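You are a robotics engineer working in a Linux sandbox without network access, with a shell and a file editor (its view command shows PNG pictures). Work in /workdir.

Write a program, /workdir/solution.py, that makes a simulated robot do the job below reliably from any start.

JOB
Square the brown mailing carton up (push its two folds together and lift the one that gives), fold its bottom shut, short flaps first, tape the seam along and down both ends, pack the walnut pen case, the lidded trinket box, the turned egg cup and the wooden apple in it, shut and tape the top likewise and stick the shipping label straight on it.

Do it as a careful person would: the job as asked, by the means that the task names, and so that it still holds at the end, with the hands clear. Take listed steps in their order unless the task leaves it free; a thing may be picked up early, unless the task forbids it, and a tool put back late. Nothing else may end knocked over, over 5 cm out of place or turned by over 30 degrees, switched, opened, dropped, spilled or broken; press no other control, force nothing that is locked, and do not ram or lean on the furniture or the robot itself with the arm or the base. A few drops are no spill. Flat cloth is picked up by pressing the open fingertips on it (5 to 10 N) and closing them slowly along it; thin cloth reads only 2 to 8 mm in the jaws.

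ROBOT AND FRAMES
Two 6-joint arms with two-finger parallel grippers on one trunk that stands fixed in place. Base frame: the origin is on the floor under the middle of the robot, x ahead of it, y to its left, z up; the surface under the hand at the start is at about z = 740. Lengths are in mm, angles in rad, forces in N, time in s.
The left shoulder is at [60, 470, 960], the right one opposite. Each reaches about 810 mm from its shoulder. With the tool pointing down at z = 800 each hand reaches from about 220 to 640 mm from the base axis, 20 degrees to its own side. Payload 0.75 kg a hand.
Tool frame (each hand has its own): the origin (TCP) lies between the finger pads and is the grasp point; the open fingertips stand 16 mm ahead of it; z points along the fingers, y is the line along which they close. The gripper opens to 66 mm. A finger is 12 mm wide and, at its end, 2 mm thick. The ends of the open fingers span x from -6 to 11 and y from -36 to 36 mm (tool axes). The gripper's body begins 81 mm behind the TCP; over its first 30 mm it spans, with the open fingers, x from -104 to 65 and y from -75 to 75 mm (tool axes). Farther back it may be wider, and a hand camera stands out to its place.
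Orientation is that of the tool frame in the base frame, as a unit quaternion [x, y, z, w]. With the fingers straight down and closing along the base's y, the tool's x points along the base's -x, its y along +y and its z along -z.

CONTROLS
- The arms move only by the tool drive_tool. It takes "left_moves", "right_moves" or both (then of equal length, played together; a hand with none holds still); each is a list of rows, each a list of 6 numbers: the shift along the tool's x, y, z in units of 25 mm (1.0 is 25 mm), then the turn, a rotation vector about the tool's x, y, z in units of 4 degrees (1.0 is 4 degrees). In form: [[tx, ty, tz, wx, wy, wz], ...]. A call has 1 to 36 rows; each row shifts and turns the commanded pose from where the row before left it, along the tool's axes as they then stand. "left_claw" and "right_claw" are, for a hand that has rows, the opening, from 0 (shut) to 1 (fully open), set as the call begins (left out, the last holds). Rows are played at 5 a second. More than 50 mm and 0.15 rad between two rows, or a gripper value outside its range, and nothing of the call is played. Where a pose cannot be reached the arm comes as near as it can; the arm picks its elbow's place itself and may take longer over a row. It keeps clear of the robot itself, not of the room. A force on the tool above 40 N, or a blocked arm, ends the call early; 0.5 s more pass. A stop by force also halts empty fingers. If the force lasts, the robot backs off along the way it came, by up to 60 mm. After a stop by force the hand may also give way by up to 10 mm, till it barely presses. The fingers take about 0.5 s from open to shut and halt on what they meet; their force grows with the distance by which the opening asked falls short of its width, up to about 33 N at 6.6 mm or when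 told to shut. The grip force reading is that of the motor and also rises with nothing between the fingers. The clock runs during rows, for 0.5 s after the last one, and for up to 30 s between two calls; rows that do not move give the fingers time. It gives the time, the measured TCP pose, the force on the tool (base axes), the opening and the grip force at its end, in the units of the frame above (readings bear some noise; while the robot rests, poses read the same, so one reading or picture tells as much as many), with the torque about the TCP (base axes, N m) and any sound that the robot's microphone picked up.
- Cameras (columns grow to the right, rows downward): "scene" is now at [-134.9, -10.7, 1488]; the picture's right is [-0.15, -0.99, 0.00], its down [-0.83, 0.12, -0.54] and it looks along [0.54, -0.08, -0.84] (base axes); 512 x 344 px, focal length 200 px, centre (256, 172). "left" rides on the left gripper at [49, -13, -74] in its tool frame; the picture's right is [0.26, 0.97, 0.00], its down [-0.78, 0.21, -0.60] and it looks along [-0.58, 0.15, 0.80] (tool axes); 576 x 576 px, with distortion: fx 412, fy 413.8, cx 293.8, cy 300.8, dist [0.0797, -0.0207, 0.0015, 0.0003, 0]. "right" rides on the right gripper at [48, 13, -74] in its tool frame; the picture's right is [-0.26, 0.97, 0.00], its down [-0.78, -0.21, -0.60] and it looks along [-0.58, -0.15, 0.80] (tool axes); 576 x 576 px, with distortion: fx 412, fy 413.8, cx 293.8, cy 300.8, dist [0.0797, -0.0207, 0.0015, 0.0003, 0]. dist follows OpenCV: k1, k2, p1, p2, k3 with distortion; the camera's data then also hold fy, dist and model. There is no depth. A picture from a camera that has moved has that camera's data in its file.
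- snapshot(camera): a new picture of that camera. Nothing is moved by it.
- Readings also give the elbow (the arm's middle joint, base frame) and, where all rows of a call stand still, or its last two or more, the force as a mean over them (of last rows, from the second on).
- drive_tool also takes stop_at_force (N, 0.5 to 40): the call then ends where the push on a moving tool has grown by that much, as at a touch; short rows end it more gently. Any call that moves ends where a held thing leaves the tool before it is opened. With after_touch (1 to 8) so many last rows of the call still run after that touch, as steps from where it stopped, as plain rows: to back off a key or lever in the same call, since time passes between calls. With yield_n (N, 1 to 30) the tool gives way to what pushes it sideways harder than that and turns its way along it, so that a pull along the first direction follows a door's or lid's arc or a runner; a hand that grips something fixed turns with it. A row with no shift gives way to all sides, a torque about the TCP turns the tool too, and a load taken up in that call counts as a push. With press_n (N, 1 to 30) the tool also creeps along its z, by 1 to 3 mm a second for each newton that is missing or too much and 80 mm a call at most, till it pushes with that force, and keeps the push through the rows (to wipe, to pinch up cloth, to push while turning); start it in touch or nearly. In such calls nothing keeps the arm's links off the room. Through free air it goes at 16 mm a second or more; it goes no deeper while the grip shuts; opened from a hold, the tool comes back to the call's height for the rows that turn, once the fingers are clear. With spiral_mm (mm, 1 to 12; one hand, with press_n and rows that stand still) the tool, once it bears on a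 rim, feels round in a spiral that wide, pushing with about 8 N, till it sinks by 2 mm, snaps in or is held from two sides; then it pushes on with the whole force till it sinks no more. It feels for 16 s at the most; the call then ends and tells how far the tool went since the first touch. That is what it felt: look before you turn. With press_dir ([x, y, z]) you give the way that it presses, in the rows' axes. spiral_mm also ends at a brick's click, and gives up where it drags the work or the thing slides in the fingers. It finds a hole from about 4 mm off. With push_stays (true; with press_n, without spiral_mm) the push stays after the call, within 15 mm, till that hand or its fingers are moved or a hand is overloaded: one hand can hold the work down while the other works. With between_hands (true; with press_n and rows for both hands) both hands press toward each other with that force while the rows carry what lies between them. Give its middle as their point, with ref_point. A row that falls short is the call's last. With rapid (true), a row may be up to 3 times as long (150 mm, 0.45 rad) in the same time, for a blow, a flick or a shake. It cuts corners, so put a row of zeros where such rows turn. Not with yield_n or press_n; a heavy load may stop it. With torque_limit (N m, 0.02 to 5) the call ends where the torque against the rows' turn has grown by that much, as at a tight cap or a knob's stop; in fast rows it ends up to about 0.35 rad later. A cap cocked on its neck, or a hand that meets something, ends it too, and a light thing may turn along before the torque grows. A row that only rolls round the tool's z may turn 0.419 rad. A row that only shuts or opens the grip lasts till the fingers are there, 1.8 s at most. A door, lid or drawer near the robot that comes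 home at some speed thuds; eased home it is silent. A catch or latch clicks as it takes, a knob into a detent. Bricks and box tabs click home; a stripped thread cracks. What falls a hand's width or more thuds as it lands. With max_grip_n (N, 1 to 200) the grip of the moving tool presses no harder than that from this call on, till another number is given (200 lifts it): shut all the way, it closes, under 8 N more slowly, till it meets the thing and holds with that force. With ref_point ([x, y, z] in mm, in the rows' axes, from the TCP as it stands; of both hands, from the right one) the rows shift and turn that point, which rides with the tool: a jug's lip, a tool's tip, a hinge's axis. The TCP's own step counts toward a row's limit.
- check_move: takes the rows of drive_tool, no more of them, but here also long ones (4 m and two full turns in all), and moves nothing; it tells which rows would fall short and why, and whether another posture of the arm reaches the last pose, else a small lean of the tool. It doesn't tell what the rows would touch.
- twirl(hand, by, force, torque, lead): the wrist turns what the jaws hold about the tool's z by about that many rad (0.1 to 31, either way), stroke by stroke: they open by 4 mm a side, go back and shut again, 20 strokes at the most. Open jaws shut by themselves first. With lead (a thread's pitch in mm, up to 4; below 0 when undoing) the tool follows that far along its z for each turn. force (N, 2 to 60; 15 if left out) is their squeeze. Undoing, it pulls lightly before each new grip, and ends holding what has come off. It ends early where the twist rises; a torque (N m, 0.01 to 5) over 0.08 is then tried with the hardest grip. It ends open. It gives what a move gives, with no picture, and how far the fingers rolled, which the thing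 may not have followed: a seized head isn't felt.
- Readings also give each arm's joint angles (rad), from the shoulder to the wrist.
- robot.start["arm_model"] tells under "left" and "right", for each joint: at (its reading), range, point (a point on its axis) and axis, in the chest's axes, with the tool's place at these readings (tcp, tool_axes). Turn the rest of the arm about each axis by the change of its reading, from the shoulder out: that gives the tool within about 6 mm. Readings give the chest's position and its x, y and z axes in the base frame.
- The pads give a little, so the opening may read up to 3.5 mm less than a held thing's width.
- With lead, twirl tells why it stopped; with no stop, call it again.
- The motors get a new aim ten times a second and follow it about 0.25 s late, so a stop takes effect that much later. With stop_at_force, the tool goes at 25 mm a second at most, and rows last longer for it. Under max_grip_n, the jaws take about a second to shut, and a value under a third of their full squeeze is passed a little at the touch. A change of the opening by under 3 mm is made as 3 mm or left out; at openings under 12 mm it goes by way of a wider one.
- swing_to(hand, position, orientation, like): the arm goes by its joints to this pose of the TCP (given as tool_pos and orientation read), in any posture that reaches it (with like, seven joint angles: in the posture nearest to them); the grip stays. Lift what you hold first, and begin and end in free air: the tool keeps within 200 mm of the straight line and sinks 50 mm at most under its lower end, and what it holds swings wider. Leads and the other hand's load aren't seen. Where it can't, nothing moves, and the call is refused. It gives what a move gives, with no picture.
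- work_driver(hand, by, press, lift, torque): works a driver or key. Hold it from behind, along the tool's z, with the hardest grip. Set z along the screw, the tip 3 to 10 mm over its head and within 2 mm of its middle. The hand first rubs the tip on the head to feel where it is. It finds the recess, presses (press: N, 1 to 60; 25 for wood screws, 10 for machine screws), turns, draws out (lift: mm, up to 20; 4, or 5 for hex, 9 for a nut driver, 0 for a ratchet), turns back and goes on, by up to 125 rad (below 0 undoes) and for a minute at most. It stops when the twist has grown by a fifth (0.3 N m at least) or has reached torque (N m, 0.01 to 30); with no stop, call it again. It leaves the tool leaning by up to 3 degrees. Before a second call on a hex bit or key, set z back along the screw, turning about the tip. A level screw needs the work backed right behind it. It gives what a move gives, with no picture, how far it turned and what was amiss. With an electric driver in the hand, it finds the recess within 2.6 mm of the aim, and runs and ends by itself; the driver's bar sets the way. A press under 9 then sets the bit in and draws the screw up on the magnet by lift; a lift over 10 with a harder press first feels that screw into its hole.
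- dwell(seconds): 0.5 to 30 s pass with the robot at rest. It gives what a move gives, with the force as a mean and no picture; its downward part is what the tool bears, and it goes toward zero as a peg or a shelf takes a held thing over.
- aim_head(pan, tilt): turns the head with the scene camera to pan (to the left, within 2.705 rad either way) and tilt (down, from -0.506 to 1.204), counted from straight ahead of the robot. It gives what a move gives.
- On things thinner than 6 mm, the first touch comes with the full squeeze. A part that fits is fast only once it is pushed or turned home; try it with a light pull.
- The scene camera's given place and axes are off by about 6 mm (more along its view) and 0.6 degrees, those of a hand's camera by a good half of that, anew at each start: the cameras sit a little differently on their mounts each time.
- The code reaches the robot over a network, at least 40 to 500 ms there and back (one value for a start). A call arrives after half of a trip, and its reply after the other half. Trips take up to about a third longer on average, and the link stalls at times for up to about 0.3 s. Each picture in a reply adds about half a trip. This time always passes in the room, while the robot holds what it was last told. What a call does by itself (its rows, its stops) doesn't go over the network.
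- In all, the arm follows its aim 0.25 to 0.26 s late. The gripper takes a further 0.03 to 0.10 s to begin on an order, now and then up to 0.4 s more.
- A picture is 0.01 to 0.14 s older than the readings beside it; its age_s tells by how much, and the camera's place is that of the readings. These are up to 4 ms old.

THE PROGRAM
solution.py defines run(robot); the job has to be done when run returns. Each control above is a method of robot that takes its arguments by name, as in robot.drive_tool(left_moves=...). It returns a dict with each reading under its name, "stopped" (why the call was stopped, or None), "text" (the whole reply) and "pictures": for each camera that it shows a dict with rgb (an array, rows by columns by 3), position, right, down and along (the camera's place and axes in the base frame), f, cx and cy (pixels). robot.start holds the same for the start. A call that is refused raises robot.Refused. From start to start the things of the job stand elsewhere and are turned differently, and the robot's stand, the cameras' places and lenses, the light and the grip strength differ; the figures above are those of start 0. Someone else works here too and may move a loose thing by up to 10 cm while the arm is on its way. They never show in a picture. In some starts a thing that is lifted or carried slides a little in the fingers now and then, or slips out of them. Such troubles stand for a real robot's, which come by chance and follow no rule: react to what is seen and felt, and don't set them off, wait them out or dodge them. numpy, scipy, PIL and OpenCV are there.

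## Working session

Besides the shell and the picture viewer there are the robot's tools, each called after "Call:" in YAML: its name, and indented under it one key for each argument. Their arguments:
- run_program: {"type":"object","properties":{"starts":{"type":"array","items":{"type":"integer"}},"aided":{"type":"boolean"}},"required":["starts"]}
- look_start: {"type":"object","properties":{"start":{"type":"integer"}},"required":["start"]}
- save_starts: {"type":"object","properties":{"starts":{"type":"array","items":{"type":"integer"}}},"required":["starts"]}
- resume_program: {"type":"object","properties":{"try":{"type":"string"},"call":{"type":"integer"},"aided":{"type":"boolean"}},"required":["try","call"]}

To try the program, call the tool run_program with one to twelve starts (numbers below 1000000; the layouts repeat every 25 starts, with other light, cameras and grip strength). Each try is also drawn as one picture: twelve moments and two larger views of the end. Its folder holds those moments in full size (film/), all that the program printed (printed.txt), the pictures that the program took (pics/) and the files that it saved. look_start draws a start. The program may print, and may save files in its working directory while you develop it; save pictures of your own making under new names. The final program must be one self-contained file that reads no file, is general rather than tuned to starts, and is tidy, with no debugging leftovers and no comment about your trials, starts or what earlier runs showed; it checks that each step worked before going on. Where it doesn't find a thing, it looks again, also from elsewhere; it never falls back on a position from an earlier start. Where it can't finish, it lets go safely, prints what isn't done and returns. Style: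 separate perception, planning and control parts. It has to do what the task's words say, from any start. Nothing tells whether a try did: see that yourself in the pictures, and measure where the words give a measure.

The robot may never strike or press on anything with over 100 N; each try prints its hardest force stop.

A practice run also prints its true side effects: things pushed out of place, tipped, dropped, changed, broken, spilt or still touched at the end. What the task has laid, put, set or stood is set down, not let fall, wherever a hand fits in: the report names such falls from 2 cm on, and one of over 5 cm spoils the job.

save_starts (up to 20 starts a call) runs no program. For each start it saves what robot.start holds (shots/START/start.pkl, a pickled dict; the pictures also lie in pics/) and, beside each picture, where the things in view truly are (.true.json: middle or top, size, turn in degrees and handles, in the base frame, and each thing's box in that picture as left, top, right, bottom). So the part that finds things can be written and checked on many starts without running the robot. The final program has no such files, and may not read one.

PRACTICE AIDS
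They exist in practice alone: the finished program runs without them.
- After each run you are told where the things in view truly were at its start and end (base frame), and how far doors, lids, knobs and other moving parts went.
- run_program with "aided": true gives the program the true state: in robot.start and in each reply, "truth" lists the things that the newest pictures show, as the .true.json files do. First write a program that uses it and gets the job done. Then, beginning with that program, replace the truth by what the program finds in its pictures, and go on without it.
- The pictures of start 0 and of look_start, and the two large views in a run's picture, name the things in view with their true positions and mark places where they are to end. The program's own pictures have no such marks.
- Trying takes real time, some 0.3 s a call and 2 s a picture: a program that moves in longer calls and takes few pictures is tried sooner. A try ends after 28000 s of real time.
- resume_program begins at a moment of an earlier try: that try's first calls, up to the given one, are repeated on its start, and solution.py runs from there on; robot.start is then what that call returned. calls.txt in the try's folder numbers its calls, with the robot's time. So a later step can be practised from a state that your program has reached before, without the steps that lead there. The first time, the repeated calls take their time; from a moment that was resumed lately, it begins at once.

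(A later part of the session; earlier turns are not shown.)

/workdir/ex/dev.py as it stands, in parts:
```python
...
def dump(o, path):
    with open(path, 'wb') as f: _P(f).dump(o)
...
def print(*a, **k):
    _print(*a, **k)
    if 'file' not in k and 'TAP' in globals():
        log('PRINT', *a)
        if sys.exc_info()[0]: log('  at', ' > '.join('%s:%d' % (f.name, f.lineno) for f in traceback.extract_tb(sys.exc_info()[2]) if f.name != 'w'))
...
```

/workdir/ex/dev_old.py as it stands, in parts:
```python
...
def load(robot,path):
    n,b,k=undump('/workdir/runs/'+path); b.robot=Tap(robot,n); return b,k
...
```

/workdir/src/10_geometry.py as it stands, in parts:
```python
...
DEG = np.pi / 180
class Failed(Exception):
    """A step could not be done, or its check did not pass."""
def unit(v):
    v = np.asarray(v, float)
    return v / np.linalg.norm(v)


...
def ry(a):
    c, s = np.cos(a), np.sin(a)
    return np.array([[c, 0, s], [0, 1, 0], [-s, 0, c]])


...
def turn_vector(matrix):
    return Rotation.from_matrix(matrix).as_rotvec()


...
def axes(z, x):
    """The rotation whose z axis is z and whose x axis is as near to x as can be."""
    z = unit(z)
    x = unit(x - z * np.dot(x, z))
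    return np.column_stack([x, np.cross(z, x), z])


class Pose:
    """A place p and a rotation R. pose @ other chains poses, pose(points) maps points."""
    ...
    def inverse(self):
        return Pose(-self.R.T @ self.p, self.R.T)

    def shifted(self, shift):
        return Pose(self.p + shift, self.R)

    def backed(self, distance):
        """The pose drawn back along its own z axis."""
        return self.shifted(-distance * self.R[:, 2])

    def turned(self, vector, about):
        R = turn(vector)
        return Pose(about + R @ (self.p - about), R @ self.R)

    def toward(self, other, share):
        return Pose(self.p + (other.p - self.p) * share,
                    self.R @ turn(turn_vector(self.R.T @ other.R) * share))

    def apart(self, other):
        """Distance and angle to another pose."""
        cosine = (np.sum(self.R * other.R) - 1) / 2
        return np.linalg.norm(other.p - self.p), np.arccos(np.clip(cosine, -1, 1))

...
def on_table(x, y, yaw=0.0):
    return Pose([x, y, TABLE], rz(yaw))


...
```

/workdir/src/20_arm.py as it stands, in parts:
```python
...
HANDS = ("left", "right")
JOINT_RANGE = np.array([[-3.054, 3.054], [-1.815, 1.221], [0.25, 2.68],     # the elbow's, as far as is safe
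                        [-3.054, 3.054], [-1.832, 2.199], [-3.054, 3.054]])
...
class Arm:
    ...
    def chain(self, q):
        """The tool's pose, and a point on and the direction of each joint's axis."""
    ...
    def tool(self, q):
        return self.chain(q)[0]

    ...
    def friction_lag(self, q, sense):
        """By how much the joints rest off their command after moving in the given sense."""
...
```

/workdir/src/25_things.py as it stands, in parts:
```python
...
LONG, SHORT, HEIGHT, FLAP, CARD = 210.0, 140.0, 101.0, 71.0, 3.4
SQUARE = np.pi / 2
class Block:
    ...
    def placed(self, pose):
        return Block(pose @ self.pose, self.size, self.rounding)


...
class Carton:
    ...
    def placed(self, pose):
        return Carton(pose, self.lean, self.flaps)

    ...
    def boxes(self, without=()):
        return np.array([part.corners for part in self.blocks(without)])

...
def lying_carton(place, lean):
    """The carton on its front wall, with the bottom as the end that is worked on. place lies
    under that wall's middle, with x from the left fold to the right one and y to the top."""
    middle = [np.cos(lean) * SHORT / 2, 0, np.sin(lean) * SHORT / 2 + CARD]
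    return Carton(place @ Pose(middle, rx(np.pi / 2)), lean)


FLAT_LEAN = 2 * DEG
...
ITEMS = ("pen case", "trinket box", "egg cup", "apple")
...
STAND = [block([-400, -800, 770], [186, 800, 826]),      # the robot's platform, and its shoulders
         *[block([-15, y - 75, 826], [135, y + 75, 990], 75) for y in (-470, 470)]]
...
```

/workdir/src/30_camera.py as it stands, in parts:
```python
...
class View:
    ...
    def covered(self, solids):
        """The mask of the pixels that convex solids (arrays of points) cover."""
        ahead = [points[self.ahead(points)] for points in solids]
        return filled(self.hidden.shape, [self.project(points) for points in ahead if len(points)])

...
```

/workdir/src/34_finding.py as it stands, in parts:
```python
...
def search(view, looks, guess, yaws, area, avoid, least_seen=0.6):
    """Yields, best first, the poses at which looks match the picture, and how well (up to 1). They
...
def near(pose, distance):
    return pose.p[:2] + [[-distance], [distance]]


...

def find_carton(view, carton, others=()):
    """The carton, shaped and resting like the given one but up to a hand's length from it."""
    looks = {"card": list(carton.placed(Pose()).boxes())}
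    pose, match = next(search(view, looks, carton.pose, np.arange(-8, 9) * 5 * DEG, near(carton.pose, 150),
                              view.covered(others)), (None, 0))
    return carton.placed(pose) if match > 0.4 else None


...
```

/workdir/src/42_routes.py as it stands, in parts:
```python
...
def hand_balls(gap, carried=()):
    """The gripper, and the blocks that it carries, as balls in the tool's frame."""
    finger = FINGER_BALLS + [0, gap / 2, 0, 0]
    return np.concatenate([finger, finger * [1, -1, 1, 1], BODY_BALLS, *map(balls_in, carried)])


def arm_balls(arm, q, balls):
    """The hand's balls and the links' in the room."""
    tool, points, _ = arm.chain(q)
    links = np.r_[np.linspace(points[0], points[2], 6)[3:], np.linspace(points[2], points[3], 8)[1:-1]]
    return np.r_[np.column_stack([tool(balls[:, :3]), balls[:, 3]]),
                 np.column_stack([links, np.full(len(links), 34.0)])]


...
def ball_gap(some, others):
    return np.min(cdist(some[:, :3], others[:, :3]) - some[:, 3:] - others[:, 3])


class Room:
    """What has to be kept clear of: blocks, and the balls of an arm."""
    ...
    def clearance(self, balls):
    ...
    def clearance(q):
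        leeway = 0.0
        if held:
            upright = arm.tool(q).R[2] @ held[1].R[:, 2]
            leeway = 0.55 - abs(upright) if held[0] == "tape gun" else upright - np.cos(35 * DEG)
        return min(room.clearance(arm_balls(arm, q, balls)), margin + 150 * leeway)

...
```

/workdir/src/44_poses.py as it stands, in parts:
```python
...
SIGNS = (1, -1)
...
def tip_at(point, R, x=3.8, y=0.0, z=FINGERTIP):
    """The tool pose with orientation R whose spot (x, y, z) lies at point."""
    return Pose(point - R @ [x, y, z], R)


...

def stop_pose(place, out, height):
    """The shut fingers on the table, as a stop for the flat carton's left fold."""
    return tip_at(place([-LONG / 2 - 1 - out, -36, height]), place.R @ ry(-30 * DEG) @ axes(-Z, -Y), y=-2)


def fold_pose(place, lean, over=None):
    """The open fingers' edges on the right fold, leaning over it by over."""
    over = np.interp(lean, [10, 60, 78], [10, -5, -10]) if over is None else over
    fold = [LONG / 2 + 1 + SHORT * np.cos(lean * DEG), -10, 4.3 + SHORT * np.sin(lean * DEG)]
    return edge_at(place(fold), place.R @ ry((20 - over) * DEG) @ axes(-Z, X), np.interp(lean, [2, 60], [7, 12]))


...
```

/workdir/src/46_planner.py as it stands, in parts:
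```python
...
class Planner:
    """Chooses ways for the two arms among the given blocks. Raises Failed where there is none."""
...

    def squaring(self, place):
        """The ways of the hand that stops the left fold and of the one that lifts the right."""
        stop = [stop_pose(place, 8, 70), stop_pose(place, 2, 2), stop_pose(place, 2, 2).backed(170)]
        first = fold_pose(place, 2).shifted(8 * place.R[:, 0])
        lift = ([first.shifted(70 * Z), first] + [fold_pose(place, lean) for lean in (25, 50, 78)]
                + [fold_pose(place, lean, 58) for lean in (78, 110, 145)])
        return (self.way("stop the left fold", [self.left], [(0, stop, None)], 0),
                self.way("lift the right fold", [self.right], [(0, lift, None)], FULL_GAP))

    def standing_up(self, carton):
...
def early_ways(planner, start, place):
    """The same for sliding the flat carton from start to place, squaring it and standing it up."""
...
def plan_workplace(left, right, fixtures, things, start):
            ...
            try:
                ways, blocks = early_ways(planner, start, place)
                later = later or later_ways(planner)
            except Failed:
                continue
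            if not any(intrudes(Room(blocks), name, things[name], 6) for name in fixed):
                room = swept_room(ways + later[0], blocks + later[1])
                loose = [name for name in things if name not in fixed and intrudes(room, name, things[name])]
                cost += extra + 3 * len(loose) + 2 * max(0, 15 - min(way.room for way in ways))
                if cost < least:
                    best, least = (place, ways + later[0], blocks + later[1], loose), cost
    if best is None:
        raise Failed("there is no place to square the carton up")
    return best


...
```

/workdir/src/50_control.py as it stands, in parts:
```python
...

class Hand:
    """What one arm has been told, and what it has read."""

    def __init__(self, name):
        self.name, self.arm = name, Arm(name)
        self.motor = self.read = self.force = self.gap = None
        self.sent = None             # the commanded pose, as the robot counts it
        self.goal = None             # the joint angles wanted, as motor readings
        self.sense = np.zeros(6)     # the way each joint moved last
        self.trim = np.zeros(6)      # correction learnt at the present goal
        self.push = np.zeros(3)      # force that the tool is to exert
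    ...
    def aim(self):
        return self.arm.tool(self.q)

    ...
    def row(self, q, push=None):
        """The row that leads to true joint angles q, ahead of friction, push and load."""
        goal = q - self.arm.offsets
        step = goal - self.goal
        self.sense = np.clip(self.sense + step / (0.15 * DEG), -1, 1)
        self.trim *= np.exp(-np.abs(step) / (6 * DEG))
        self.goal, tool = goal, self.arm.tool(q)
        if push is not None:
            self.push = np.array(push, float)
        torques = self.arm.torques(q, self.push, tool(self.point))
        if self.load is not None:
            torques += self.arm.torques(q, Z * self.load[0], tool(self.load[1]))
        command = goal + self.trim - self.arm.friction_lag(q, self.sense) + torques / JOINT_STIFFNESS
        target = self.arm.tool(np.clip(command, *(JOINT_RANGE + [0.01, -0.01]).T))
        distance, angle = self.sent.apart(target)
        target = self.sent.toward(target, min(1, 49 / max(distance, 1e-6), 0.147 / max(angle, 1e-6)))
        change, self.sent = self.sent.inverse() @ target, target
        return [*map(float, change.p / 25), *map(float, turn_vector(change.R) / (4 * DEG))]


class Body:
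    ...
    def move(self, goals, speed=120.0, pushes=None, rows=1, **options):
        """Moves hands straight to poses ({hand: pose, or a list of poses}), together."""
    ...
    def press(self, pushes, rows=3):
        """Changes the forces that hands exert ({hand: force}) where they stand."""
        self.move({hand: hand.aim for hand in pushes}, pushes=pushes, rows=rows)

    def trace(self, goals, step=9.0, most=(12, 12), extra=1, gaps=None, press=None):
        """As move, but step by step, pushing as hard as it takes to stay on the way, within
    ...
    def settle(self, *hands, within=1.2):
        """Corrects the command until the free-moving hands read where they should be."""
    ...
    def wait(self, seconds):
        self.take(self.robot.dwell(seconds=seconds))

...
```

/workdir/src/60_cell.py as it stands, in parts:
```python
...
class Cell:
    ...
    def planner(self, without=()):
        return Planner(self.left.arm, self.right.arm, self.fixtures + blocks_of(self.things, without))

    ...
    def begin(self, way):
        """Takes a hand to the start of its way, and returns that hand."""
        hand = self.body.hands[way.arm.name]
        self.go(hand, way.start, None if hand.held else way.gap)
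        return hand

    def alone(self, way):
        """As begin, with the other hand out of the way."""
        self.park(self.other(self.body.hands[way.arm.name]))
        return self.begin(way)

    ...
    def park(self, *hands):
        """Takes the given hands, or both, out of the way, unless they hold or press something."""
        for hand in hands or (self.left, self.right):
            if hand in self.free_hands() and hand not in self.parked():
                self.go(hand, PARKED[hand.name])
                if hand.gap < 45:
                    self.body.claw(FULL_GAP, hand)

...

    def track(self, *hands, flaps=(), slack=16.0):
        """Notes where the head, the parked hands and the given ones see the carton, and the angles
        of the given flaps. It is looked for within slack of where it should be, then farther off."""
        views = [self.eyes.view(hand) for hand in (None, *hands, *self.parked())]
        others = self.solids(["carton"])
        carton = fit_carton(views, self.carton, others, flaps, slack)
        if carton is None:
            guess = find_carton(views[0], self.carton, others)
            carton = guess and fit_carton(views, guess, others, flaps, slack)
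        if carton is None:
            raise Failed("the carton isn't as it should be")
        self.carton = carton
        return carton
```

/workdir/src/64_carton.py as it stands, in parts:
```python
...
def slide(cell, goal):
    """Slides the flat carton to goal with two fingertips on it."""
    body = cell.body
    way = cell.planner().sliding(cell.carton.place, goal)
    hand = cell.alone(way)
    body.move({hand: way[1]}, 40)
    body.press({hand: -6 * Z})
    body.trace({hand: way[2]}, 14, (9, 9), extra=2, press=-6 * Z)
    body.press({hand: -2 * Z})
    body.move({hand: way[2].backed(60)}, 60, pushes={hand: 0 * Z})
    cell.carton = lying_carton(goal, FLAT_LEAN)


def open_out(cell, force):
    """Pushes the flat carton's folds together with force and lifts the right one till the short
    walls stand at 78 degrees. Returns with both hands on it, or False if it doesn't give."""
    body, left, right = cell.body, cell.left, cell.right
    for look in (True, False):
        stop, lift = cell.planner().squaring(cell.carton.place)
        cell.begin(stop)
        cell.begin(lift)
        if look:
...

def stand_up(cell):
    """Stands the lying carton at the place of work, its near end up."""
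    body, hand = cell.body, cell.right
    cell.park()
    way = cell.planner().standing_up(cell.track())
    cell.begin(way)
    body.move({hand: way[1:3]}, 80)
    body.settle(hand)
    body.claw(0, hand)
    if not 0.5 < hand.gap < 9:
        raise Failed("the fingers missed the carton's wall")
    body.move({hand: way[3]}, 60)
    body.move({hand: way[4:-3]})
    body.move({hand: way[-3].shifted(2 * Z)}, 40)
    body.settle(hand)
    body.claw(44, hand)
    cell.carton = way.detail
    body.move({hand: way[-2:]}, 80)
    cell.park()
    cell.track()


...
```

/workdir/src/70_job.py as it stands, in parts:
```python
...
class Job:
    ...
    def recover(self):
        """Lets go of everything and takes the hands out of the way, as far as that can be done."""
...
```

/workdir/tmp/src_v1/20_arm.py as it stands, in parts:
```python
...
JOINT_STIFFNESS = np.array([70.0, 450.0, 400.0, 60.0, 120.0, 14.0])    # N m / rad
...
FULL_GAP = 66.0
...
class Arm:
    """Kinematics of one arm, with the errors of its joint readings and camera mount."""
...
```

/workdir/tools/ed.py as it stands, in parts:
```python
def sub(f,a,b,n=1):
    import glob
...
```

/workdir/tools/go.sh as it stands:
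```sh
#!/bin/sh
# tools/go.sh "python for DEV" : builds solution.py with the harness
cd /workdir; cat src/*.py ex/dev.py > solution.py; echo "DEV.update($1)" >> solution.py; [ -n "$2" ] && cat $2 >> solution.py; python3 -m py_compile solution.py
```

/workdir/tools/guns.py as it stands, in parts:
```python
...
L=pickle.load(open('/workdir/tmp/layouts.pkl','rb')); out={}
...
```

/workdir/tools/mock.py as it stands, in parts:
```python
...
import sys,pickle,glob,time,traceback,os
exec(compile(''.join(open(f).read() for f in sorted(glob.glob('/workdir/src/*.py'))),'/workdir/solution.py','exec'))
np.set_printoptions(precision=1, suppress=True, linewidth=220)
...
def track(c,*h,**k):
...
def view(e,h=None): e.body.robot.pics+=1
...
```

```bash
cd /workdir && cat tools/ed.py && cat > tmp/e.py <<'E'
exec(open('/workdir/tools/ed.py').read())
sub('20','''[0.25, 2.68],     # the elbow's, as far as is safe''','''[0.25, 2.85],''')
sub('44','''def stop_pose(place, out, height):
    """The shut fingers on the table, as a stop for the flat carton's left fold."""
    return tip_at(place([-LONG / 2 - 1 - out, -36, height]), place.R @ ry(-30 * DEG) @ axes(-Z, -Y), y=-2)
''','''def stop_pose(place, lean, out=2, height=2):
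    """The shut fingers on the table, as a stop for the left fold. They tilt away as the wall rises."""
    R = place.R @ ry(-np.interp(lean, [50, 76], [30, 41]) * DEG) @ axes(-Z, -Y)
    return tip_at(place([-LONG / 2 - 1 - out, -36, height]), R, y=-2)
''')
sub('46','''    def squaring(self, place):
        """The ways of the hand that stops the left fold and of the one that lifts the right."""
        stop = [stop_pose(place, 8, 70), stop_pose(place, 2, 2), stop_pose(place, 2, 2).backed(170)]
        first = fold_pose(place, 2).shifted(8 * place.R[:, 0])
        lift = ([first.shifted(70 * Z), first] + [fold_pose(place, lean) for lean in (25, 50, 78)]
                + [fold_pose(place, lean, 58) for lean in (78, 110, 145)])
        return (self.way("stop the left fold", [self.left], [(0, stop, None)], 0),
                self.way("lift the right fold", [self.right], [(0, lift, None)], FULL_GAP))
''','''    def squaring(self, place, lean=2):
        """The ways of the hand that stops the left fold and of the one that lifts the right, from lean
        on. They cost the more, the longer the lever is on which the soft first joint has to push."""
        stop = [stop_pose(place, lean, 8, 70), stop_pose(place, lean), stop_pose(place, 90), stop_pose(place, 90).backed(170)]
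        first = fold_pose(place, lean).shifted(8 * place.R[:, 0])
        lift = ([first.shifted(70 * Z), first] + [fold_pose(place, each) for each in (25, 50, 78) if each > lean]
                + [fold_pose(place, each, 58) for each in (78, 110, 145)])
        ways = []
        for what, arm, poses, gap in (("stop the left fold", self.left, stop, 0),
                                      ("lift the right fold", self.right, lift, FULL_GAP)):
            lever = abs((poses[1].p - arm.shoulder) @ place.R[:, 1])
            ways.append(self.way(what, [arm], [(0.4 * max(lever - 375, 0), poses, None)], gap))
        return ways
''')
sub('46','''cost += extra + 3 * len(loose) + 2 * max(0, 15 - min(way.room for way in ways))''',
'''cost += (extra + 3 * len(loose) + 2 * max(0, 15 - min(way.room for way in ways))
                         + sum(way.cost for way in ways))''')
sub('50','''        command = goal + self.trim - self.arm.friction_lag(q, self.sense) + torques / JOINT_STIFFNESS
''','''        give = torques / JOINT_STIFFNESS
        give *= MOST_GIVE / max(tool.apart(self.arm.tool(q + give))[0], MOST_GIVE)
        command = goal + self.trim - self.arm.friction_lag(q, self.sense) + give
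''')
sub('50','''

class Hand:''','''
MOST_GIVE = 53.0    # with the tool farther from its command, the robot takes the arm for blocked


class Hand:''')
s=open('/workdir/src/64_carton.py').read()
a=s.index('def open_out'); b=s.index('def stand_up')
s=s[:a]+'''def track_lean(cell):
    """Tracks the lying carton, however far it is opened, and returns its lean in degrees."""
    cell.park()
    shapes = [lying_carton(cell.carton.place, lean * DEG) for lean in (2, 15, 30, 45, 60, 75, 90, 105)]
    return cell.track(slack=30, shapes=shapes).lean / DEG


def open_out(cell, force):
    """Pushes the carton's folds together with force and lifts the right one till the short walls
    stand at 78 degrees. Returns with both hands on it."""
    body, left, right = cell.body, cell.left, cell.right
    for look in (True, False):
        place, first = cell.carton.place, min(cell.carton.lean / DEG, 77)
        stop, lift = cell.planner().squaring(cell.carton.place, cell.carton.lean / DEG)
        cell.begin(stop)
        cell.begin(lift)
        if look:
            cell.track(left, right)
    along = place.R[:, 0]

    def raise_fold(leans, push, speed):
        leans = [lean for lean in leans if lean > first - 1]
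        if leans:
            diagonal = unit(place.R @ (LONG * X + SHORT * ry(-leans[-1] * DEG)[:, 0]))
            body.move({left: [stop_pose(place, lean) for lean in leans], right: [fold_pose(place, lean) for lean in leans]},
                      speed, rows=4, pushes={left: max(push - 3, 0.8 * push) * along - 8 * Z, right: -push * diagonal})

    body.move({left: stop_pose(place, first, 8, 15), right: lift[1].shifted(14 * Z)})
    body.move({left: stop_pose(place, first, 8), right: lift[1].shifted(2 * Z)}, 40)
    body.move({left: stop[1], right: lift[1].shifted(-5 * along)}, 20)
    body.settle(right, within=0.6)
    body.press({left: -8 * Z}, 4)
    for leans, push in (([2], 6), ([2], 13), ([7], 13)):
        raise_fold(leans, push, 20)
    before = right.pose.p
    for leans, push in (([7], force), ([10, 14], 16), ([18, 22, 26, 30], 8)):
        raise_fold(leans, push, 15)
    if first < 8 and not 8 < (before - right.pose.p) @ along < 45:
        raise_fold([22, 14, 7, 2], 8, 30)
        body.press({left: 0 * Z, right: 0 * Z}, 5)
        body.move({left: [stop_pose(place, first, 8), stop[0]], right: [lift[1], lift[0]]}, 60)
        return False
    raise_fold([35, 40, 45, 50], 5, 40)
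    raise_fold([57, 64, 71, 78], 3, 40)
    return True


def overfold(cell, last):
    """Goes on from open_out: rolls the right fingers on top of the fold, folds the carton on to
    the lean last (degrees) and lets it spring back."""
    body, left, right, place = cell.body, cell.left, cell.right, cell.carton.place

    def inward(lean, force):
        return {right: -force * place.R @ ry(-lean * DEG)[:, 0]}

    def arc(start, end, count):
        return [fold_pose(place, lean, np.interp(lean, [107, 142], [55, 62])) for lean in np.linspace(start, end, count)]

    body.move({right: [fold_pose(place, 76, over) for over in (-10, 10, 30, 50)]}, 100, pushes=inward(55, 4))
    body.move({right: arc(79, 79, 1)}, 20, rows=4, pushes=inward(76, 16))
    body.move({right: arc(81, 87, 3)}, 30, pushes=inward(84, 16))
    body.press({left: 0 * Z})
    body.move({left: [left.aim.shifted(10 * Z - 8 * place.R[:, 0]), left.aim.backed(170)]})
    body.move({right: arc(89, 95, 3)}, 40, pushes=inward(87, 12))
    body.move({right: arc(98, 106, 3)}, 40, pushes=inward(89, 4))
    body.move({right: arc(107, last, 7)}, 40, pushes={right: 0 * Z})
    body.wait(8)
    body.move({right: arc(last, 100, 6) + [fold_pose(place, lean, over).shifted(up * Z) for lean, over, up
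                                           in ((90, 45, 4), (75, 35, 12), (70, 35, 70))]}, 40)
    cell.carton = lying_carton(place @ Pose([-20, 0, 0]), SQUARE)


def square_up(cell):
    """Opens the flat carton out and folds it so far over that it springs back to square."""
    lean, fold_to = track_lean(cell), 142
    for force in (24, 28, 32, 32):
        if lean < 85 and open_out(cell, force):
            overfold(cell, fold_to)
            lean = track_lean(cell)
            fold_to = min(fold_to + (91 - lean) * (lean > 60), 158)
    if abs(lean - 90) > 10:
        raise Failed("the carton doesn't come square")


'''+s[b:]
open('/workdir/src/64_carton.py','w').write(s)
sub('34','''def find_carton(view, carton, others=()):
    """The carton, shaped and resting like the given one but up to a hand's length from it."""
    looks = {"card": list(carton.placed(Pose()).boxes())}
    pose, match = next(search(view, looks, carton.pose, np.arange(-8, 9) * 5 * DEG, near(carton.pose, 150),
                              view.covered(others)), (None, 0))
    return carton.placed(pose) if match > 0.4 else None
''','''def find_carton(view, shapes, others=()):
    """The carton, shaped and resting like one of the given ones but up to a hand's length from it."""
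    best, top = None, 0.4
    for carton in shapes:
        pose, match = next(search(view, {"card": list(carton.placed(Pose()).boxes())}, carton.pose,
                                  np.arange(-8, 9) * 5 * DEG, near(carton.pose, 150), view.covered(others)), (None, 0))
        if match > top:
            best, top = carton.placed(pose), match
    return best
''')
sub('60','''    def track(self, *hands, flaps=(), slack=16.0):
        """Notes where the head, the parked hands and the given ones see the carton, and the angles
        of the given flaps. It is looked for within slack of where it should be, then farther off."""''','''    def track(self, *hands, flaps=(), slack=16.0, shapes=()):
        """Notes where the head, the parked hands and the given ones see the carton, and the angles of the given
        flaps. It is looked for within slack of where it should be, then farther off and in other shapes."""''')
sub('60','find_carton(views[0], self.carton, others)','find_carton(views[0], [self.carton, *shapes], others)')
sub('64','''    body.press({hand: -6 * Z})
    body.trace({hand: way[2]}, 14, (9, 9), extra=2, press=-6 * Z)
''','''    body.press({hand: -16 * Z})
    body.trace({hand: way[2]}, 14, (14, 9), extra=2, press=-16 * Z)
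''')
E
python tmp/e.py && time python tools/mock.py 4 2>&1 | tail | cut -c1-220
cat > ex/x2.py <<'E'


def slide_x(cell, spot, move, N, R=None):
    body = cell.body; start = cell.carton.place
    pivot = start(spot)
    goal = start.turned(Z * move[2] * DEG, pivot).shifted(start.R @ [move[0], move[1], 0])
    opts = [(0, [(start @ s).backed(60), start @ s, goal @ s], None) for s in [tip_at(np.array(spot, float), axes(-Z, sign * (Y if R is None else R))) for sign in SIGNS]]
    way = cell.planner(ITEMS).way('slide', [cell.right], opts, FULL_GAP)
    hand = cell.alone(way)
    body.move({hand: way[1]}, 40)
    body.press({hand: -N * Z})
    t0 = dict(TAP.T['c'])
    body.trace({hand: way[2]}, 14, (14, 9), extra=2, press=-N * Z)
    lag = hand.lag
    body.press({hand: -2 * Z})
    body.move({hand: way[2].backed(60)}, 60, pushes={hand: 0 * Z})
    cell.carton = lying_carton(start.toward(goal, .7), FLAT_LEAN)
    cell.park(); now = cell.track(slack=30).place
    print('SLIDE', spot, move, N, 'lag', lag, 'got', start.R.T @ (now(spot) - pivot), 'yaw %.1f' % ((now.yaw - start.yaw) / DEG))


def probe(cell):
    hand = cell.right; arm = Arm('right'); rng = np.random.default_rng(1); out = []
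    while len(out) < 260:
        q = np.array([rng.uniform(-.9, 1.2), rng.uniform(-.9, .8), rng.uniform(2.1, 3.0), rng.uniform(-2, 2), rng.uniform(.3, 2), rng.uniform(-2.8, 2.8)])
        B = arm_balls(arm, q, hand_balls(66)); c = Room(STAND).clearance(B)
        if -35 < c < 70 and (B[:, 2] - B[:, 3]).min() > 700:
            ch = hand.sent.inverse() @ arm.tool(q)
            try: r = cell.body.robot.check_move(right_moves=[[*map(float, ch.p / 25), *map(float, turn_vector(ch.R) / (4 * DEG))]])['text']
            except Exception as e: r = 'EXC ' + str(e)
            out.append((q, c, r))
    pickle.dump(out, open('probe.pkl', 'wb'))


def make_room(job):
    cell = job.cell; cell.park(); cell.track()
    for a in (([70, 0, 10], (39, -57, 0), 16), ([70, 0, 10], (-30, 30, 0), 16), ([70, 0, 10], (0, 0, 12), 16), ([225, 0, 12], (0, 0, 12), 16), ([225, 0, 12], (0, 0, -12), 10),
              ([70, 0, 10], (30, -20, 0), 11), ([70, 0, 10], (0, 0, 12), 3)):
        try: slide_x(cell, *a)
        except Failed as e: print('failed', a, e); job.recover()
    probe(cell)
Job.make_room = make_room
E
tools/go.sh "tries=5,last='make room'" ex/x2.py
```

```text
def sub(f,a,b,n=1):
    import glob
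    f=glob.glob('/workdir/src/%s*'%f)[0] if f[0].isdigit() else f
    s=open(f).read(); assert s.count(a)>=1,('missing',f,a); assert n==0 or s.count(a)==n,(f,a,s.count(a)); open(f,'w').write(s.replace(a,b))
LAYOUT 4
   workplace [ 405. -150.] as is 0 ['trinket box', 'apple', 'egg cup'] 2s
   workplace [ 405. -150.] as is 0 [] 0s
   HIT right pen case 0 rake:2118<pack:2257
  OK calls 597 pics 121 t 1138 cpu 14
real	0m14.815s
user	0m14.616s
sys	0m0.150s
```

Call:
run_program:
  starts: [0]
  aided: true

```text
start 0: the program crashed; ended at 104 s after 46 calls; force stops 0; side effects: none; picture: runs/062_start0/film.png
truly, at the start (base frame, mm): walnut pen case middle [636.0, -228.0, 753.0], turned 27.0 degrees; brown mailing carton inside top [409.0, -170.0, 813.0], turned -115.0 degrees; lidded trinket box middle [300.0, 0.0, 761.0], turned -50.0 degrees; turned egg cup middle [515.0, -1.0, 761.0], turned 166.0 degrees; wooden apple middle [427.0, 49.0, 760.0], turned -76.0 degrees; shipping label middle [596.0, 50.0, 815.0], turned -96.0 degrees; brown mailing carton left bottom flap middle [389.0, -123.0, 748.0], turned to 0.0 degrees (shut 90.0, open 0.0); brown mailing carton front bottom flap middle [371.0, -153.0, 742.0], turned to 0.0 degrees (shut 90.0, open 0.0); brown mailing carton back bottom flap middle [312.0, -280.0, 751.0], turned to 0.0 degrees (shut 90.0, open 0.0); brown mailing carton back wall middle [390.0, -316.0, 751.0], turned to 178.0 degrees (shut 90.0, open 0.0); brown mailing carton left wall middle [464.0, -157.0, 748.0], turned to 2.0 degrees (shut 90.0, open 0.0); label feeder middle [629.0, 46.0, 777.0], turned -96.0 degrees; brown mailing carton back top flap middle [468.0, -353.0, 751.0], turned to 0.0 degrees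 (shut 90.0, open 0.0); brown mailing carton front top flap middle [527.0, -226.0, 742.0], turned to 0.0 degrees (shut 90.0, open 0.0); brown mailing carton left top flap middle [539.0, -192.0, 748.0], turned to 0.0 degrees (shut 90.0, open 0.0)
truly, at the end (base frame, mm): brown mailing carton middle [449.0, -189.0, 742.0], turned -115.0 degrees; walnut pen case middle [636.0, -228.0, 753.0], turned 27.0 degrees; brown mailing carton inside top [409.0, -170.0, 813.0], turned -115.0 degrees; lidded trinket box middle [300.0, 0.0, 761.0], turned -50.0 degrees; turned egg cup middle [515.0, -1.0, 761.0], turned 166.0 degrees; wooden apple middle [427.0, 49.0, 760.0], turned -76.0 degrees; shipping label middle [596.0, 50.0, 815.0], turned -96.0 degrees
truly, parts that move: brown mailing carton left bottom flap turns from 90 (shut) to 0 (open) degrees: 0 at the start, 0 to 0 on the way, 0 at the end; brown mailing carton front bottom flap turns from 90 (shut) to 0 (open) degrees: 0 at the start, 0 to 0 on the way, 0 at the end; brown mailing carton back bottom flap turns from 90 (shut) to 0 (open) degrees: 0 at the start, 0 to 0 on the way, 0 at the end; brown mailing carton back wall turns from 90 (shut) to 0 (open) degrees: 178 at the start, 178 to 178 on the way, 178 at the end; brown mailing carton left wall turns from 90 (shut) to 0 (open) degrees: 2 at the start, 2 to 2 on the way, 2 at the end; brown mailing carton back top flap turns from 90 (shut) to 0 (open) degrees: 0 at the start, 0 to 0 on the way, 0 at the end; brown mailing carton front top flap turns from 90 (shut) to 0 (open) degrees: 0 at the start, 0 to 0 on the way, 0 at the end; brown mailing carton left top flap turns from 90 (shut) to 0 (open) degrees: 0 at the start, 0 to 0 on the way, 0 at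 the end
Traceback (most recent call last):
  File "solution.py", line 2875, in run
    if not JOB.do(what, step):
           ~~~~~~^^^^^^^^^^^^
  File "solution.py", line 2709, in do
    if self.attempt(what, step):
       ~~~~~~~~~~~~^^^^^^^^^^^^
  File "solution.py", line 2700, in attempt
    act()
    ~~~^^
  File "solution.py", line 2926, in make_room
    try: slide_x(cell, *a)
         ~~~~~~~^^^^^^^^^^
  File "solution.py", line 2895, in slide_x
    way = cell.planner(ITEMS).way('slide', [cell.right], opts, FULL_GAP)
  File "solution.py", line 2814, in w
    try: r = old(*a, **k)
             ~~~^^^^^^^^^
  File "solution.py", line 1308, in way
    ways = [best_way(arm, options, gap, room, carried, enough) for arm in arms]
            ~~~~~~~~^^^^^^^^^^^^^^^^^^^^^^^^^^^^^^^^^^^^^^^^^^
  File "solution.py", line 1160, in best_way
    way = Way(arm, poses, gap, balls, room, cost, detail)
  File "solution.py", line 1132, in __init__
    first = arm.joints(poses[0])
            ^^^^^^^^^^
AttributeError: 'Hand' object has no attribute 'joints'. Did you mean: 'point'?
```

```bash
cd /workdir && sed -i "s/'slide', \[cell.right\]/'slide', [cell.right.arm]/" ex/x2.py && ls runs/062_start0/ && tools/go.sh "tries=5,last='make room'" ex/x2.py
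```

```text
calls.txt
ck_00_0000.pkl
ck_01_0043.pkl
film
film.png
log.txt
parent.json
pics
printed.txt
rec.pkl
solution.py
```

Call:
run_program:
  starts: [0]
  aided: true

```text
start 0: the program ran to its end; ended at 295 s after 403 calls; force stops 0; side effects: none; picture: runs/063_start0/film.png
truly, at the start (base frame, mm): walnut pen case middle [636.0, -228.0, 753.0], turned 27.0 degrees; brown mailing carton inside top [409.0, -170.0, 813.0], turned -115.0 degrees; lidded trinket box middle [300.0, 0.0, 761.0], turned -50.0 degrees; turned egg cup middle [515.0, -1.0, 761.0], turned 166.0 degrees; wooden apple middle [427.0, 49.0, 760.0], turned -76.0 degrees; shipping label middle [596.0, 50.0, 815.0], turned -96.0 degrees; brown mailing carton left bottom flap middle [389.0, -123.0, 748.0], turned to 0.0 degrees (shut 90.0, open 0.0); brown mailing carton front bottom flap middle [371.0, -153.0, 742.0], turned to 0.0 degrees (shut 90.0, open 0.0); brown mailing carton back bottom flap middle [312.0, -280.0, 751.0], turned to 0.0 degrees (shut 90.0, open 0.0); brown mailing carton back wall middle [390.0, -316.0, 751.0], turned to 178.0 degrees (shut 90.0, open 0.0); brown mailing carton left wall middle [464.0, -157.0, 748.0], turned to 2.0 degrees (shut 90.0, open 0.0); label feeder middle [629.0, 46.0, 777.0], turned -96.0 degrees; brown mailing carton back top flap middle [468.0, -353.0, 751.0], turned to 0.0 degrees (shut 90.0, open 0.0); brown mailing carton front top flap middle [527.0, -226.0, 742.0], turned to 0.0 degrees (shut 90.0, open 0.0); brown mailing carton left top flap middle [539.0, -192.0, 748.0], turned to 0.0 degrees (shut 90.0, open 0.0)
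truly, at the end (base frame, mm): brown mailing carton middle [396.0, -209.0, 742.0], turned -116.0 degrees; walnut pen case middle [636.0, -228.0, 753.0], turned 27.0 degrees; brown mailing carton inside top [356.0, -190.0, 813.0], turned -116.0 degrees; lidded trinket box middle [300.0, 0.0, 761.0], turned -50.0 degrees; turned egg cup middle [515.0, -1.0, 761.0], turned 166.0 degrees; wooden apple middle [427.0, 49.0, 760.0], turned -76.0 degrees; shipping label middle [596.0, 50.0, 815.0], turned -96.0 degrees
truly, parts that move: brown mailing carton left bottom flap turns from 90 (shut) to 0 (open) degrees: 0 at the start, 0 to 0 on the way, 0 at the end; brown mailing carton front bottom flap turns from 90 (shut) to 0 (open) degrees: 0 at the start, 0 to 0 on the way, 0 at the end; brown mailing carton back bottom flap turns from 90 (shut) to 0 (open) degrees: 0 at the start, 0 to 0 on the way, 0 at the end; brown mailing carton back wall turns from 90 (shut) to 0 (open) degrees: 178 at the start, 178 to 178 on the way, 178 at the end; brown mailing carton left wall turns from 90 (shut) to 0 (open) degrees: 2 at the start, 2 to 2 on the way, 2 at the end; brown mailing carton back top flap turns from 90 (shut) to 0 (open) degrees: 0 at the start, 0 to 0 on the way, 0 at the end; brown mailing carton front top flap turns from 90 (shut) to 0 (open) degrees: 0 at the start, 0 to 0 on the way, 0 at the end; brown mailing carton left top flap turns from 90 (shut) to 0 (open) degrees: 0 at the start, 0 to 0 on the way, 0 at the end
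SLIDE [70, 0, 10] (39, -57, 0) 16 lag [ 0.4 -0.3 -2.1] got [ 37.5 -54.2   0. ] yaw 0.1
SLIDE [70, 0, 10] (-30, 30, 0) 16 lag [ 0.1 -2.  -2. ] got [-30.9  29.3   0. ] yaw 0.2
SLIDE [70, 0, 10] (0, 0, 12) 16 lag [ 3.  -4.5 -1.9] got [0.1 0.9 0. ] yaw 0.3
SLIDE [225, 0, 12] (0, 0, 12) 16 lag [-0.9  0.6  2.6] got [ 1.4 -5.9  0. ] yaw -1.9
SLIDE [225, 0, 12] (0, 0, -12) 10 lag [ 0.7 -0.8  2.6] got [2.3 4.4 0. ] yaw 1.4
SLIDE [70, 0, 10] (30, -20, 0) 11 lag [-0.4  0.1 -1.9] got [ 30.1 -17.4   0. ] yaw -1.3
SLIDE [70, 0, 10] (0, 0, 12) 3 lag [ 0.7 -5.2 -1.9] got [-0.   1.1  0. ] yaw 0.2
ended at call 403
```

```bash
cd /workdir && cat > tmp/t3.py <<'E'
import pickle,glob,re,collections
exec(''.join(open(f).read() for f in sorted(glob.glob('/workdir/src/*.py'))))
np.set_printoptions(precision=2,suppress=True,linewidth=200)
P=pickle.load(open('/workdir/runs/063_start0/probe.pkl','rb')); a=Arm('right')
print(collections.Counter(re.sub(r'[-\d.]+','#',r)[:170] for q,c,r in P).most_common(8))
rows=[]
for q,c,r in P:
    B=arm_balls(a,q,hand_balls(66)); _,pts,_=a.chain(q)
    up=np.column_stack([np.linspace(pts[0],pts[2],8),np.full(8,34.)])
    rows.append((('body' in r),round(Room(STAND[:1]).clearance(B)),round(Room(STAND[1:]).clearance(B[:37])),round(Room(STAND[1:]).clearance(B[40:])),round(ball_gap(B[:37],up)),round(q[2],2),'joint' in r))
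R=np.array(rows)
for k,n in ((1,'plat'),(2,'col hand'),(3,'col fore'),(4,'upper'),(5,'elbow')):
    print(n,'body',np.percentile(R[R[:,0]==1,k],[0,25,50,75,100]),'free',np.percentile(R[(R[:,0]==0)&(R[:,6]==0),k],[0,5,25,50,100]))
print(R[(R[:,0]==1)&(R[:,1]>0)&(R[:,2]>0)])
E
python tmp/t3.py | cut -c1-1200 | head -70
```

```text
[('every row is in reach', 123), ('right hand would fall short: row # (row #: joint # at its end (# is at the shoulder); short by # mm and # rad; another posture of the arm reaches the last pose)', 50), ("right hand would fall short: row # (row #: the arm would meet the robot's body; short by # mm and # rad; no clear posture reaches the last pose from here; it does with th", 40), ("right hand would fall short: row # (row #: the arm would meet the robot's body; short by # mm and # rad; no clear posture reaches the last pose from here)", 17), ('right hand would fall short: row # (row #: joint # at its end (# is at the shoulder); short by # mm and # rad; no clear posture reaches the last pose from here; it does w', 16), ('right hand would fall short: row # (row #: joint # at its end (# is at the shoulder); short by # mm and # rad; no clear posture reaches the last pose from here)', 10), ("right hand would fall short: row # (row #: the arm can't take that pose from this posture; short by # mm and # rad; another posture of the arm reaches the last pose)", 3), ("right hand would fall short: row # (row #: the arm would meet the robot's body; short by # mm and # rad; another posture of the
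plat body [-34.   -16.75  -4.    22.25 160.  ] free [-25.    -0.25  37.5   73.   201.  ]
col hand body [-33.   -21.75  -9.5   19.5  137.  ] free [-30.     0.    25.25  45.   176.  ]
col fore body [ -4.    30.    75.   103.75 175.  ] free [  4.    31.5   67.75  96.5  218.  ]
upper body [-14.    27.25  38.5   72.25 187.  ] free [  6.    33.25  62.5   83.5  188.  ]
elbow body [2.11 2.56 2.67 2.88 3.  ] free [2.12 2.23 2.44 2.62 2.98]
[[  1.    37.     9.   101.    53.     2.58   0.  ]
 [  1.     4.   129.   165.   133.     2.18   0.  ]
 [  1.    11.    49.   115.    93.     2.51   0.  ]]
```

```bash
cd /workdir && cat > tmp/t1.py <<'E'
import sys; sys.argv=['x','99'][:1]
src=open('/workdir/tools/mock.py').read().split('for s in [int')[0]; exec(src)
l,r=Arm('left'),Arm('right')
p=Planner(l,r,STAND)
print([ (k,round(L[k]['flat'][2]/DEG)) for k in range(25)])
for yaw in (-120,-115,-110,-105,-65,-60,-55):
    print('yaw',yaw)
    for x in range(350,461,20):
        row=[]
        for y in range(-260,-59,25):
            F=on_table(x,y,yaw*DEG)
            try:
                w=early_ways(p,F,F)[0]; row.append('%2d/%-2d'%(min(a.room for a in w),sum(a.cost for a in w)))
            except Failed as e: row.append(' '+str(e).split(' to ')[1][:4])
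        print(x,' '.join(row))
E
python tmp/t1.py
```

```text
[(0, -115), (1, -66), (2, -106), (3, -61), (4, -90), (5, -92), (6, -90), (7, -94), (8, -73), (9, -95), (10, -80), (11, -71), (12, -71), (13, -94), (14, -93), (15, -100), (16, -90), (17, -93), (18, -108), (19, -82), (20, -90), (21, -97), (22, -89), (23, -101), (24, -90)]
yaw -120
350  stop  stop  stop  lift  lift  lift  lift  lift  lift
370  stop  stop  stop  stop  lift  lift  lift  lift  lift
390  stop  stop  stop  stop  lift  lift  lift  lift  lift
410  stop  stop  stop  stop  stop  lift  lift  lift  lift
430  stop  stop  stop  stop  stop  stop  lift  lift  lift
450  stop  stop  stop  stop  stop  stop  stop  lift  lift
yaw -115
350  stop  stop  lift  lift  lift  lift  lift  lift  lift
370  stop  stop  stop  lift  lift  lift  lift  lift  lift
390  stop  stop  stop  stop  8/63  8/59  lift  lift  lift
410  stop  stop  stop  stop  5/70  lift  lift  lift  lift
430  stop  stop  stop  stop  stop  lift  lift  lift  lift
450  stop  stop  stop  stop  stop  stop  lift  lift  lift
yaw -110
350  stop  stop  lift  lift  lift  lift  lift  lift  lift
370  stop  stop  9/46  9/43  9/39  9/36  9/32  lift  lift
390  stop  stop  stop 18/50 19/47 19/43  lift  lift  lift
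410  stop  stop  stop  2/58 19/54  4/51  lift  lift  lift
430  stop  stop  stop  stop  8/62  lift  lift  lift  lift
450  stop  stop  stop  stop  stop  lift  lift  lift  lift
yaw -105
350  stop  lift  lift 10/16 10/14 10/11 10/9   0/6   lift
370  stop  lift 15/27 15/24 15/22 15/19 15/16  lift  lift
390  stop  stop 12/35 17/32 17/29 17/27  lift  lift  lift
410  stop  stop  stop 19/40 19/37 14/34  lift  lift  lift
430  stop  stop  stop  4/47 20/45  lift  lift  lift  lift
450  stop  stop  stop  stop  lift  lift  lift  lift  lift
yaw -65
350  stop  stop  stop  stop  stop  stop  stop  stop  stop
370  stan  stan  stop  stop  stop  stop  stop  stop  stop
390  stan  stan  2/9   stop  stop  stop  stop  stop  stop
410  stop  stan  7/16  stop  stop  stop  stop  stop  stop
430  stop  stan 11/24  stop  stop  stop  stop  stop  stop
450  stop  5/27 16/31  7/35  stop  stop  stop  stop  stop
yaw -60
350  stop  stop  stop  stop  stop  stop  stop  stop  stop
370  stop  stop  stop  stop  stop  stop  stop  stop  stop
390  stan  stan  stan  stop  stop  stop  stop  stop  stop
410  stop  stan  stan  0/24  stop  stop  stop  stop  stop
430  stop  stan  1/26  2/31  stop  stop  stop  stop  stop
450  stop  stan  8/33  7/38  stop  stop  stop  stop  stop
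yaw -55
350  stop  stop  stop  stop  stop  stop  stop  stop  stop
370  stop  stop  stop  stop  stop  stop  stop  stop  stop
390  stop  stan  stan  stan  7/25  2/30  stop  6/42  2/48
410  stop  stan  stan  stan  4/31  stop  stop  stop  stop
430  stop  stan  stan  stan  2/38  stop  stop  stop  stop
450  stop  stop  stan  stan  stan  stop  stop  stop  stop
```

```bash
cd /workdir && python - <<'E'
s=open('ex/x2.py').read()
s=s.replace('''    pivot = start(spot)
''','''    pivot = start([45, 0, 0])
''').replace("start.R.T @ (now(spot) - pivot)","start.R.T @ (now([45, 0, 0]) - pivot)").replace("start.toward(goal, .7)","goal")
a=s.index('    for a in (('); b=s.index('        try: slide_x')
s=s[:a]+'''    for a in (([70, 0, 10], (30, -40, 0), 16), ([225, 0, 12], (0, 0, 22), 14), ([225, 0, 12], (0, 0, -22), 14), ([225, 0, 12], (0, 0, 22), 14, X), ([205, 0, 12], (0, 0, -10), 18), ([232, 0, 12], (0, 0, 10), 10)):
'''+s[b:]
s=s.replace('    probe(cell)\n','')
open('ex/x2.py','w').write(s)
E
sed -i 's/(\[225, 0, 12\], (0, 0, 22), 14, X)/([205, 0, 12], (0, 0, 22), 14, X)/' ex/x2.py; tools/go.sh "tries=5,last='make room',src='63_0',call=43" ex/x2.py
```

```text
(no output)
```

Call:
resume_program:
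  try: "063_start0"
  call: 43
  aided: true

```text
start 0: the program ran to its end; ended at 236 s after 93 calls; force stops 0; side effects: none; picture: runs/064_start0/film.png
truly, at the start (base frame, mm): walnut pen case middle [636.0, -228.0, 753.0], turned 27.0 degrees; brown mailing carton inside top [409.0, -170.0, 813.0], turned -115.0 degrees; lidded trinket box middle [300.0, 0.0, 761.0], turned -50.0 degrees; turned egg cup middle [515.0, -1.0, 761.0], turned 166.0 degrees; wooden apple middle [427.0, 49.0, 760.0], turned -76.0 degrees; shipping label middle [596.0, 50.0, 815.0], turned -96.0 degrees; brown mailing carton left bottom flap middle [389.0, -123.0, 748.0], turned to 0.0 degrees (shut 90.0, open 0.0); brown mailing carton front bottom flap middle [371.0, -153.0, 742.0], turned to 0.0 degrees (shut 90.0, open 0.0); brown mailing carton back bottom flap middle [312.0, -280.0, 751.0], turned to 0.0 degrees (shut 90.0, open 0.0); brown mailing carton back wall middle [390.0, -316.0, 751.0], turned to 178.0 degrees (shut 90.0, open 0.0); brown mailing carton left wall middle [464.0, -157.0, 748.0], turned to 2.0 degrees (shut 90.0, open 0.0); label feeder middle [629.0, 46.0, 777.0], turned -96.0 degrees; brown mailing carton back top flap middle [468.0, -353.0, 751.0], turned to 0.0 degrees (shut 90.0, open 0.0); brown mailing carton front top flap middle [527.0, -226.0, 742.0], turned to 0.0 degrees (shut 90.0, open 0.0); brown mailing carton left top flap middle [539.0, -192.0, 748.0], turned to 0.0 degrees (shut 90.0, open 0.0)
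truly, at the end (base frame, mm): brown mailing carton middle [341.0, -212.0, 742.0], turned -74.0 degrees; walnut pen case middle [636.0, -228.0, 753.0], turned 27.0 degrees; brown mailing carton inside top [298.0, -224.0, 813.0], turned -74.0 degrees; lidded trinket box middle [300.0, 0.0, 761.0], turned -50.0 degrees; turned egg cup middle [515.0, -1.0, 761.0], turned 166.0 degrees; wooden apple middle [427.0, 49.0, 760.0], turned -76.0 degrees; shipping label middle [596.0, 50.0, 815.0], turned -96.0 degrees; brown mailing carton back bottom flap middle [298.0, -370.0, 751.0], turned to 0.0 degrees (shut 90.0, open 0.0)
truly, parts that move: brown mailing carton left bottom flap turns from 90 (shut) to 0 (open) degrees: 0 at the start, 0 to 0 on the way, 0 at the end; brown mailing carton front bottom flap turns from 90 (shut) to 0 (open) degrees: 0 at the start, 0 to 0 on the way, 0 at the end; brown mailing carton back bottom flap turns from 90 (shut) to 0 (open) degrees: 0 at the start, 0 to 0 on the way, 0 at the end; brown mailing carton back wall turns from 90 (shut) to 0 (open) degrees: 178 at the start, 178 to 178 on the way, 178 at the end; brown mailing carton left wall turns from 90 (shut) to 0 (open) degrees: 2 at the start, 2 to 2 on the way, 2 at the end; brown mailing carton back top flap turns from 90 (shut) to 0 (open) degrees: 0 at the start, 0 to 0 on the way, 0 at the end; brown mailing carton front top flap turns from 90 (shut) to 0 (open) degrees: 0 at the start, 0 to 0 on the way, 0 at the end; brown mailing carton left top flap turns from 90 (shut) to 0 (open) degrees: 0 at the start, 0 to 0 on the way, 0 at the end
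SLIDE [70, 0, 10] (30, -40, 0) 16 lag [ 0.4  0.3 -2.2] got [ 29.5 -37.6   0. ] yaw 0.6
SLIDE [225, 0, 12] (0, 0, 22) 14 lag [0.  0.7 1.1] got [  5.4 -10.    0. ] yaw 19.3
SLIDE [225, 0, 12] (0, 0, -22) 14 lag [ 0.7 -0.3 -0.7] got [-0.4  2.   0. ] yaw -6.0
SLIDE [205, 0, 12] (0, 0, 22) 14 lag [-1.1 -0.3  0.2] got [ 11.2 -14.3   0. ] yaw 22.8
SLIDE [205, 0, 12] (0, 0, -10) 18 lag [ 0.7 -0.6  1. ] got [0.7 1.6 0. ] yaw -5.0
SLIDE [232, 0, 12] (0, 0, 10) 10 lag [ 0.3 -0.1  1.7] got [ 3.7 -6.   0. ] yaw 9.5
ended at call 136
```

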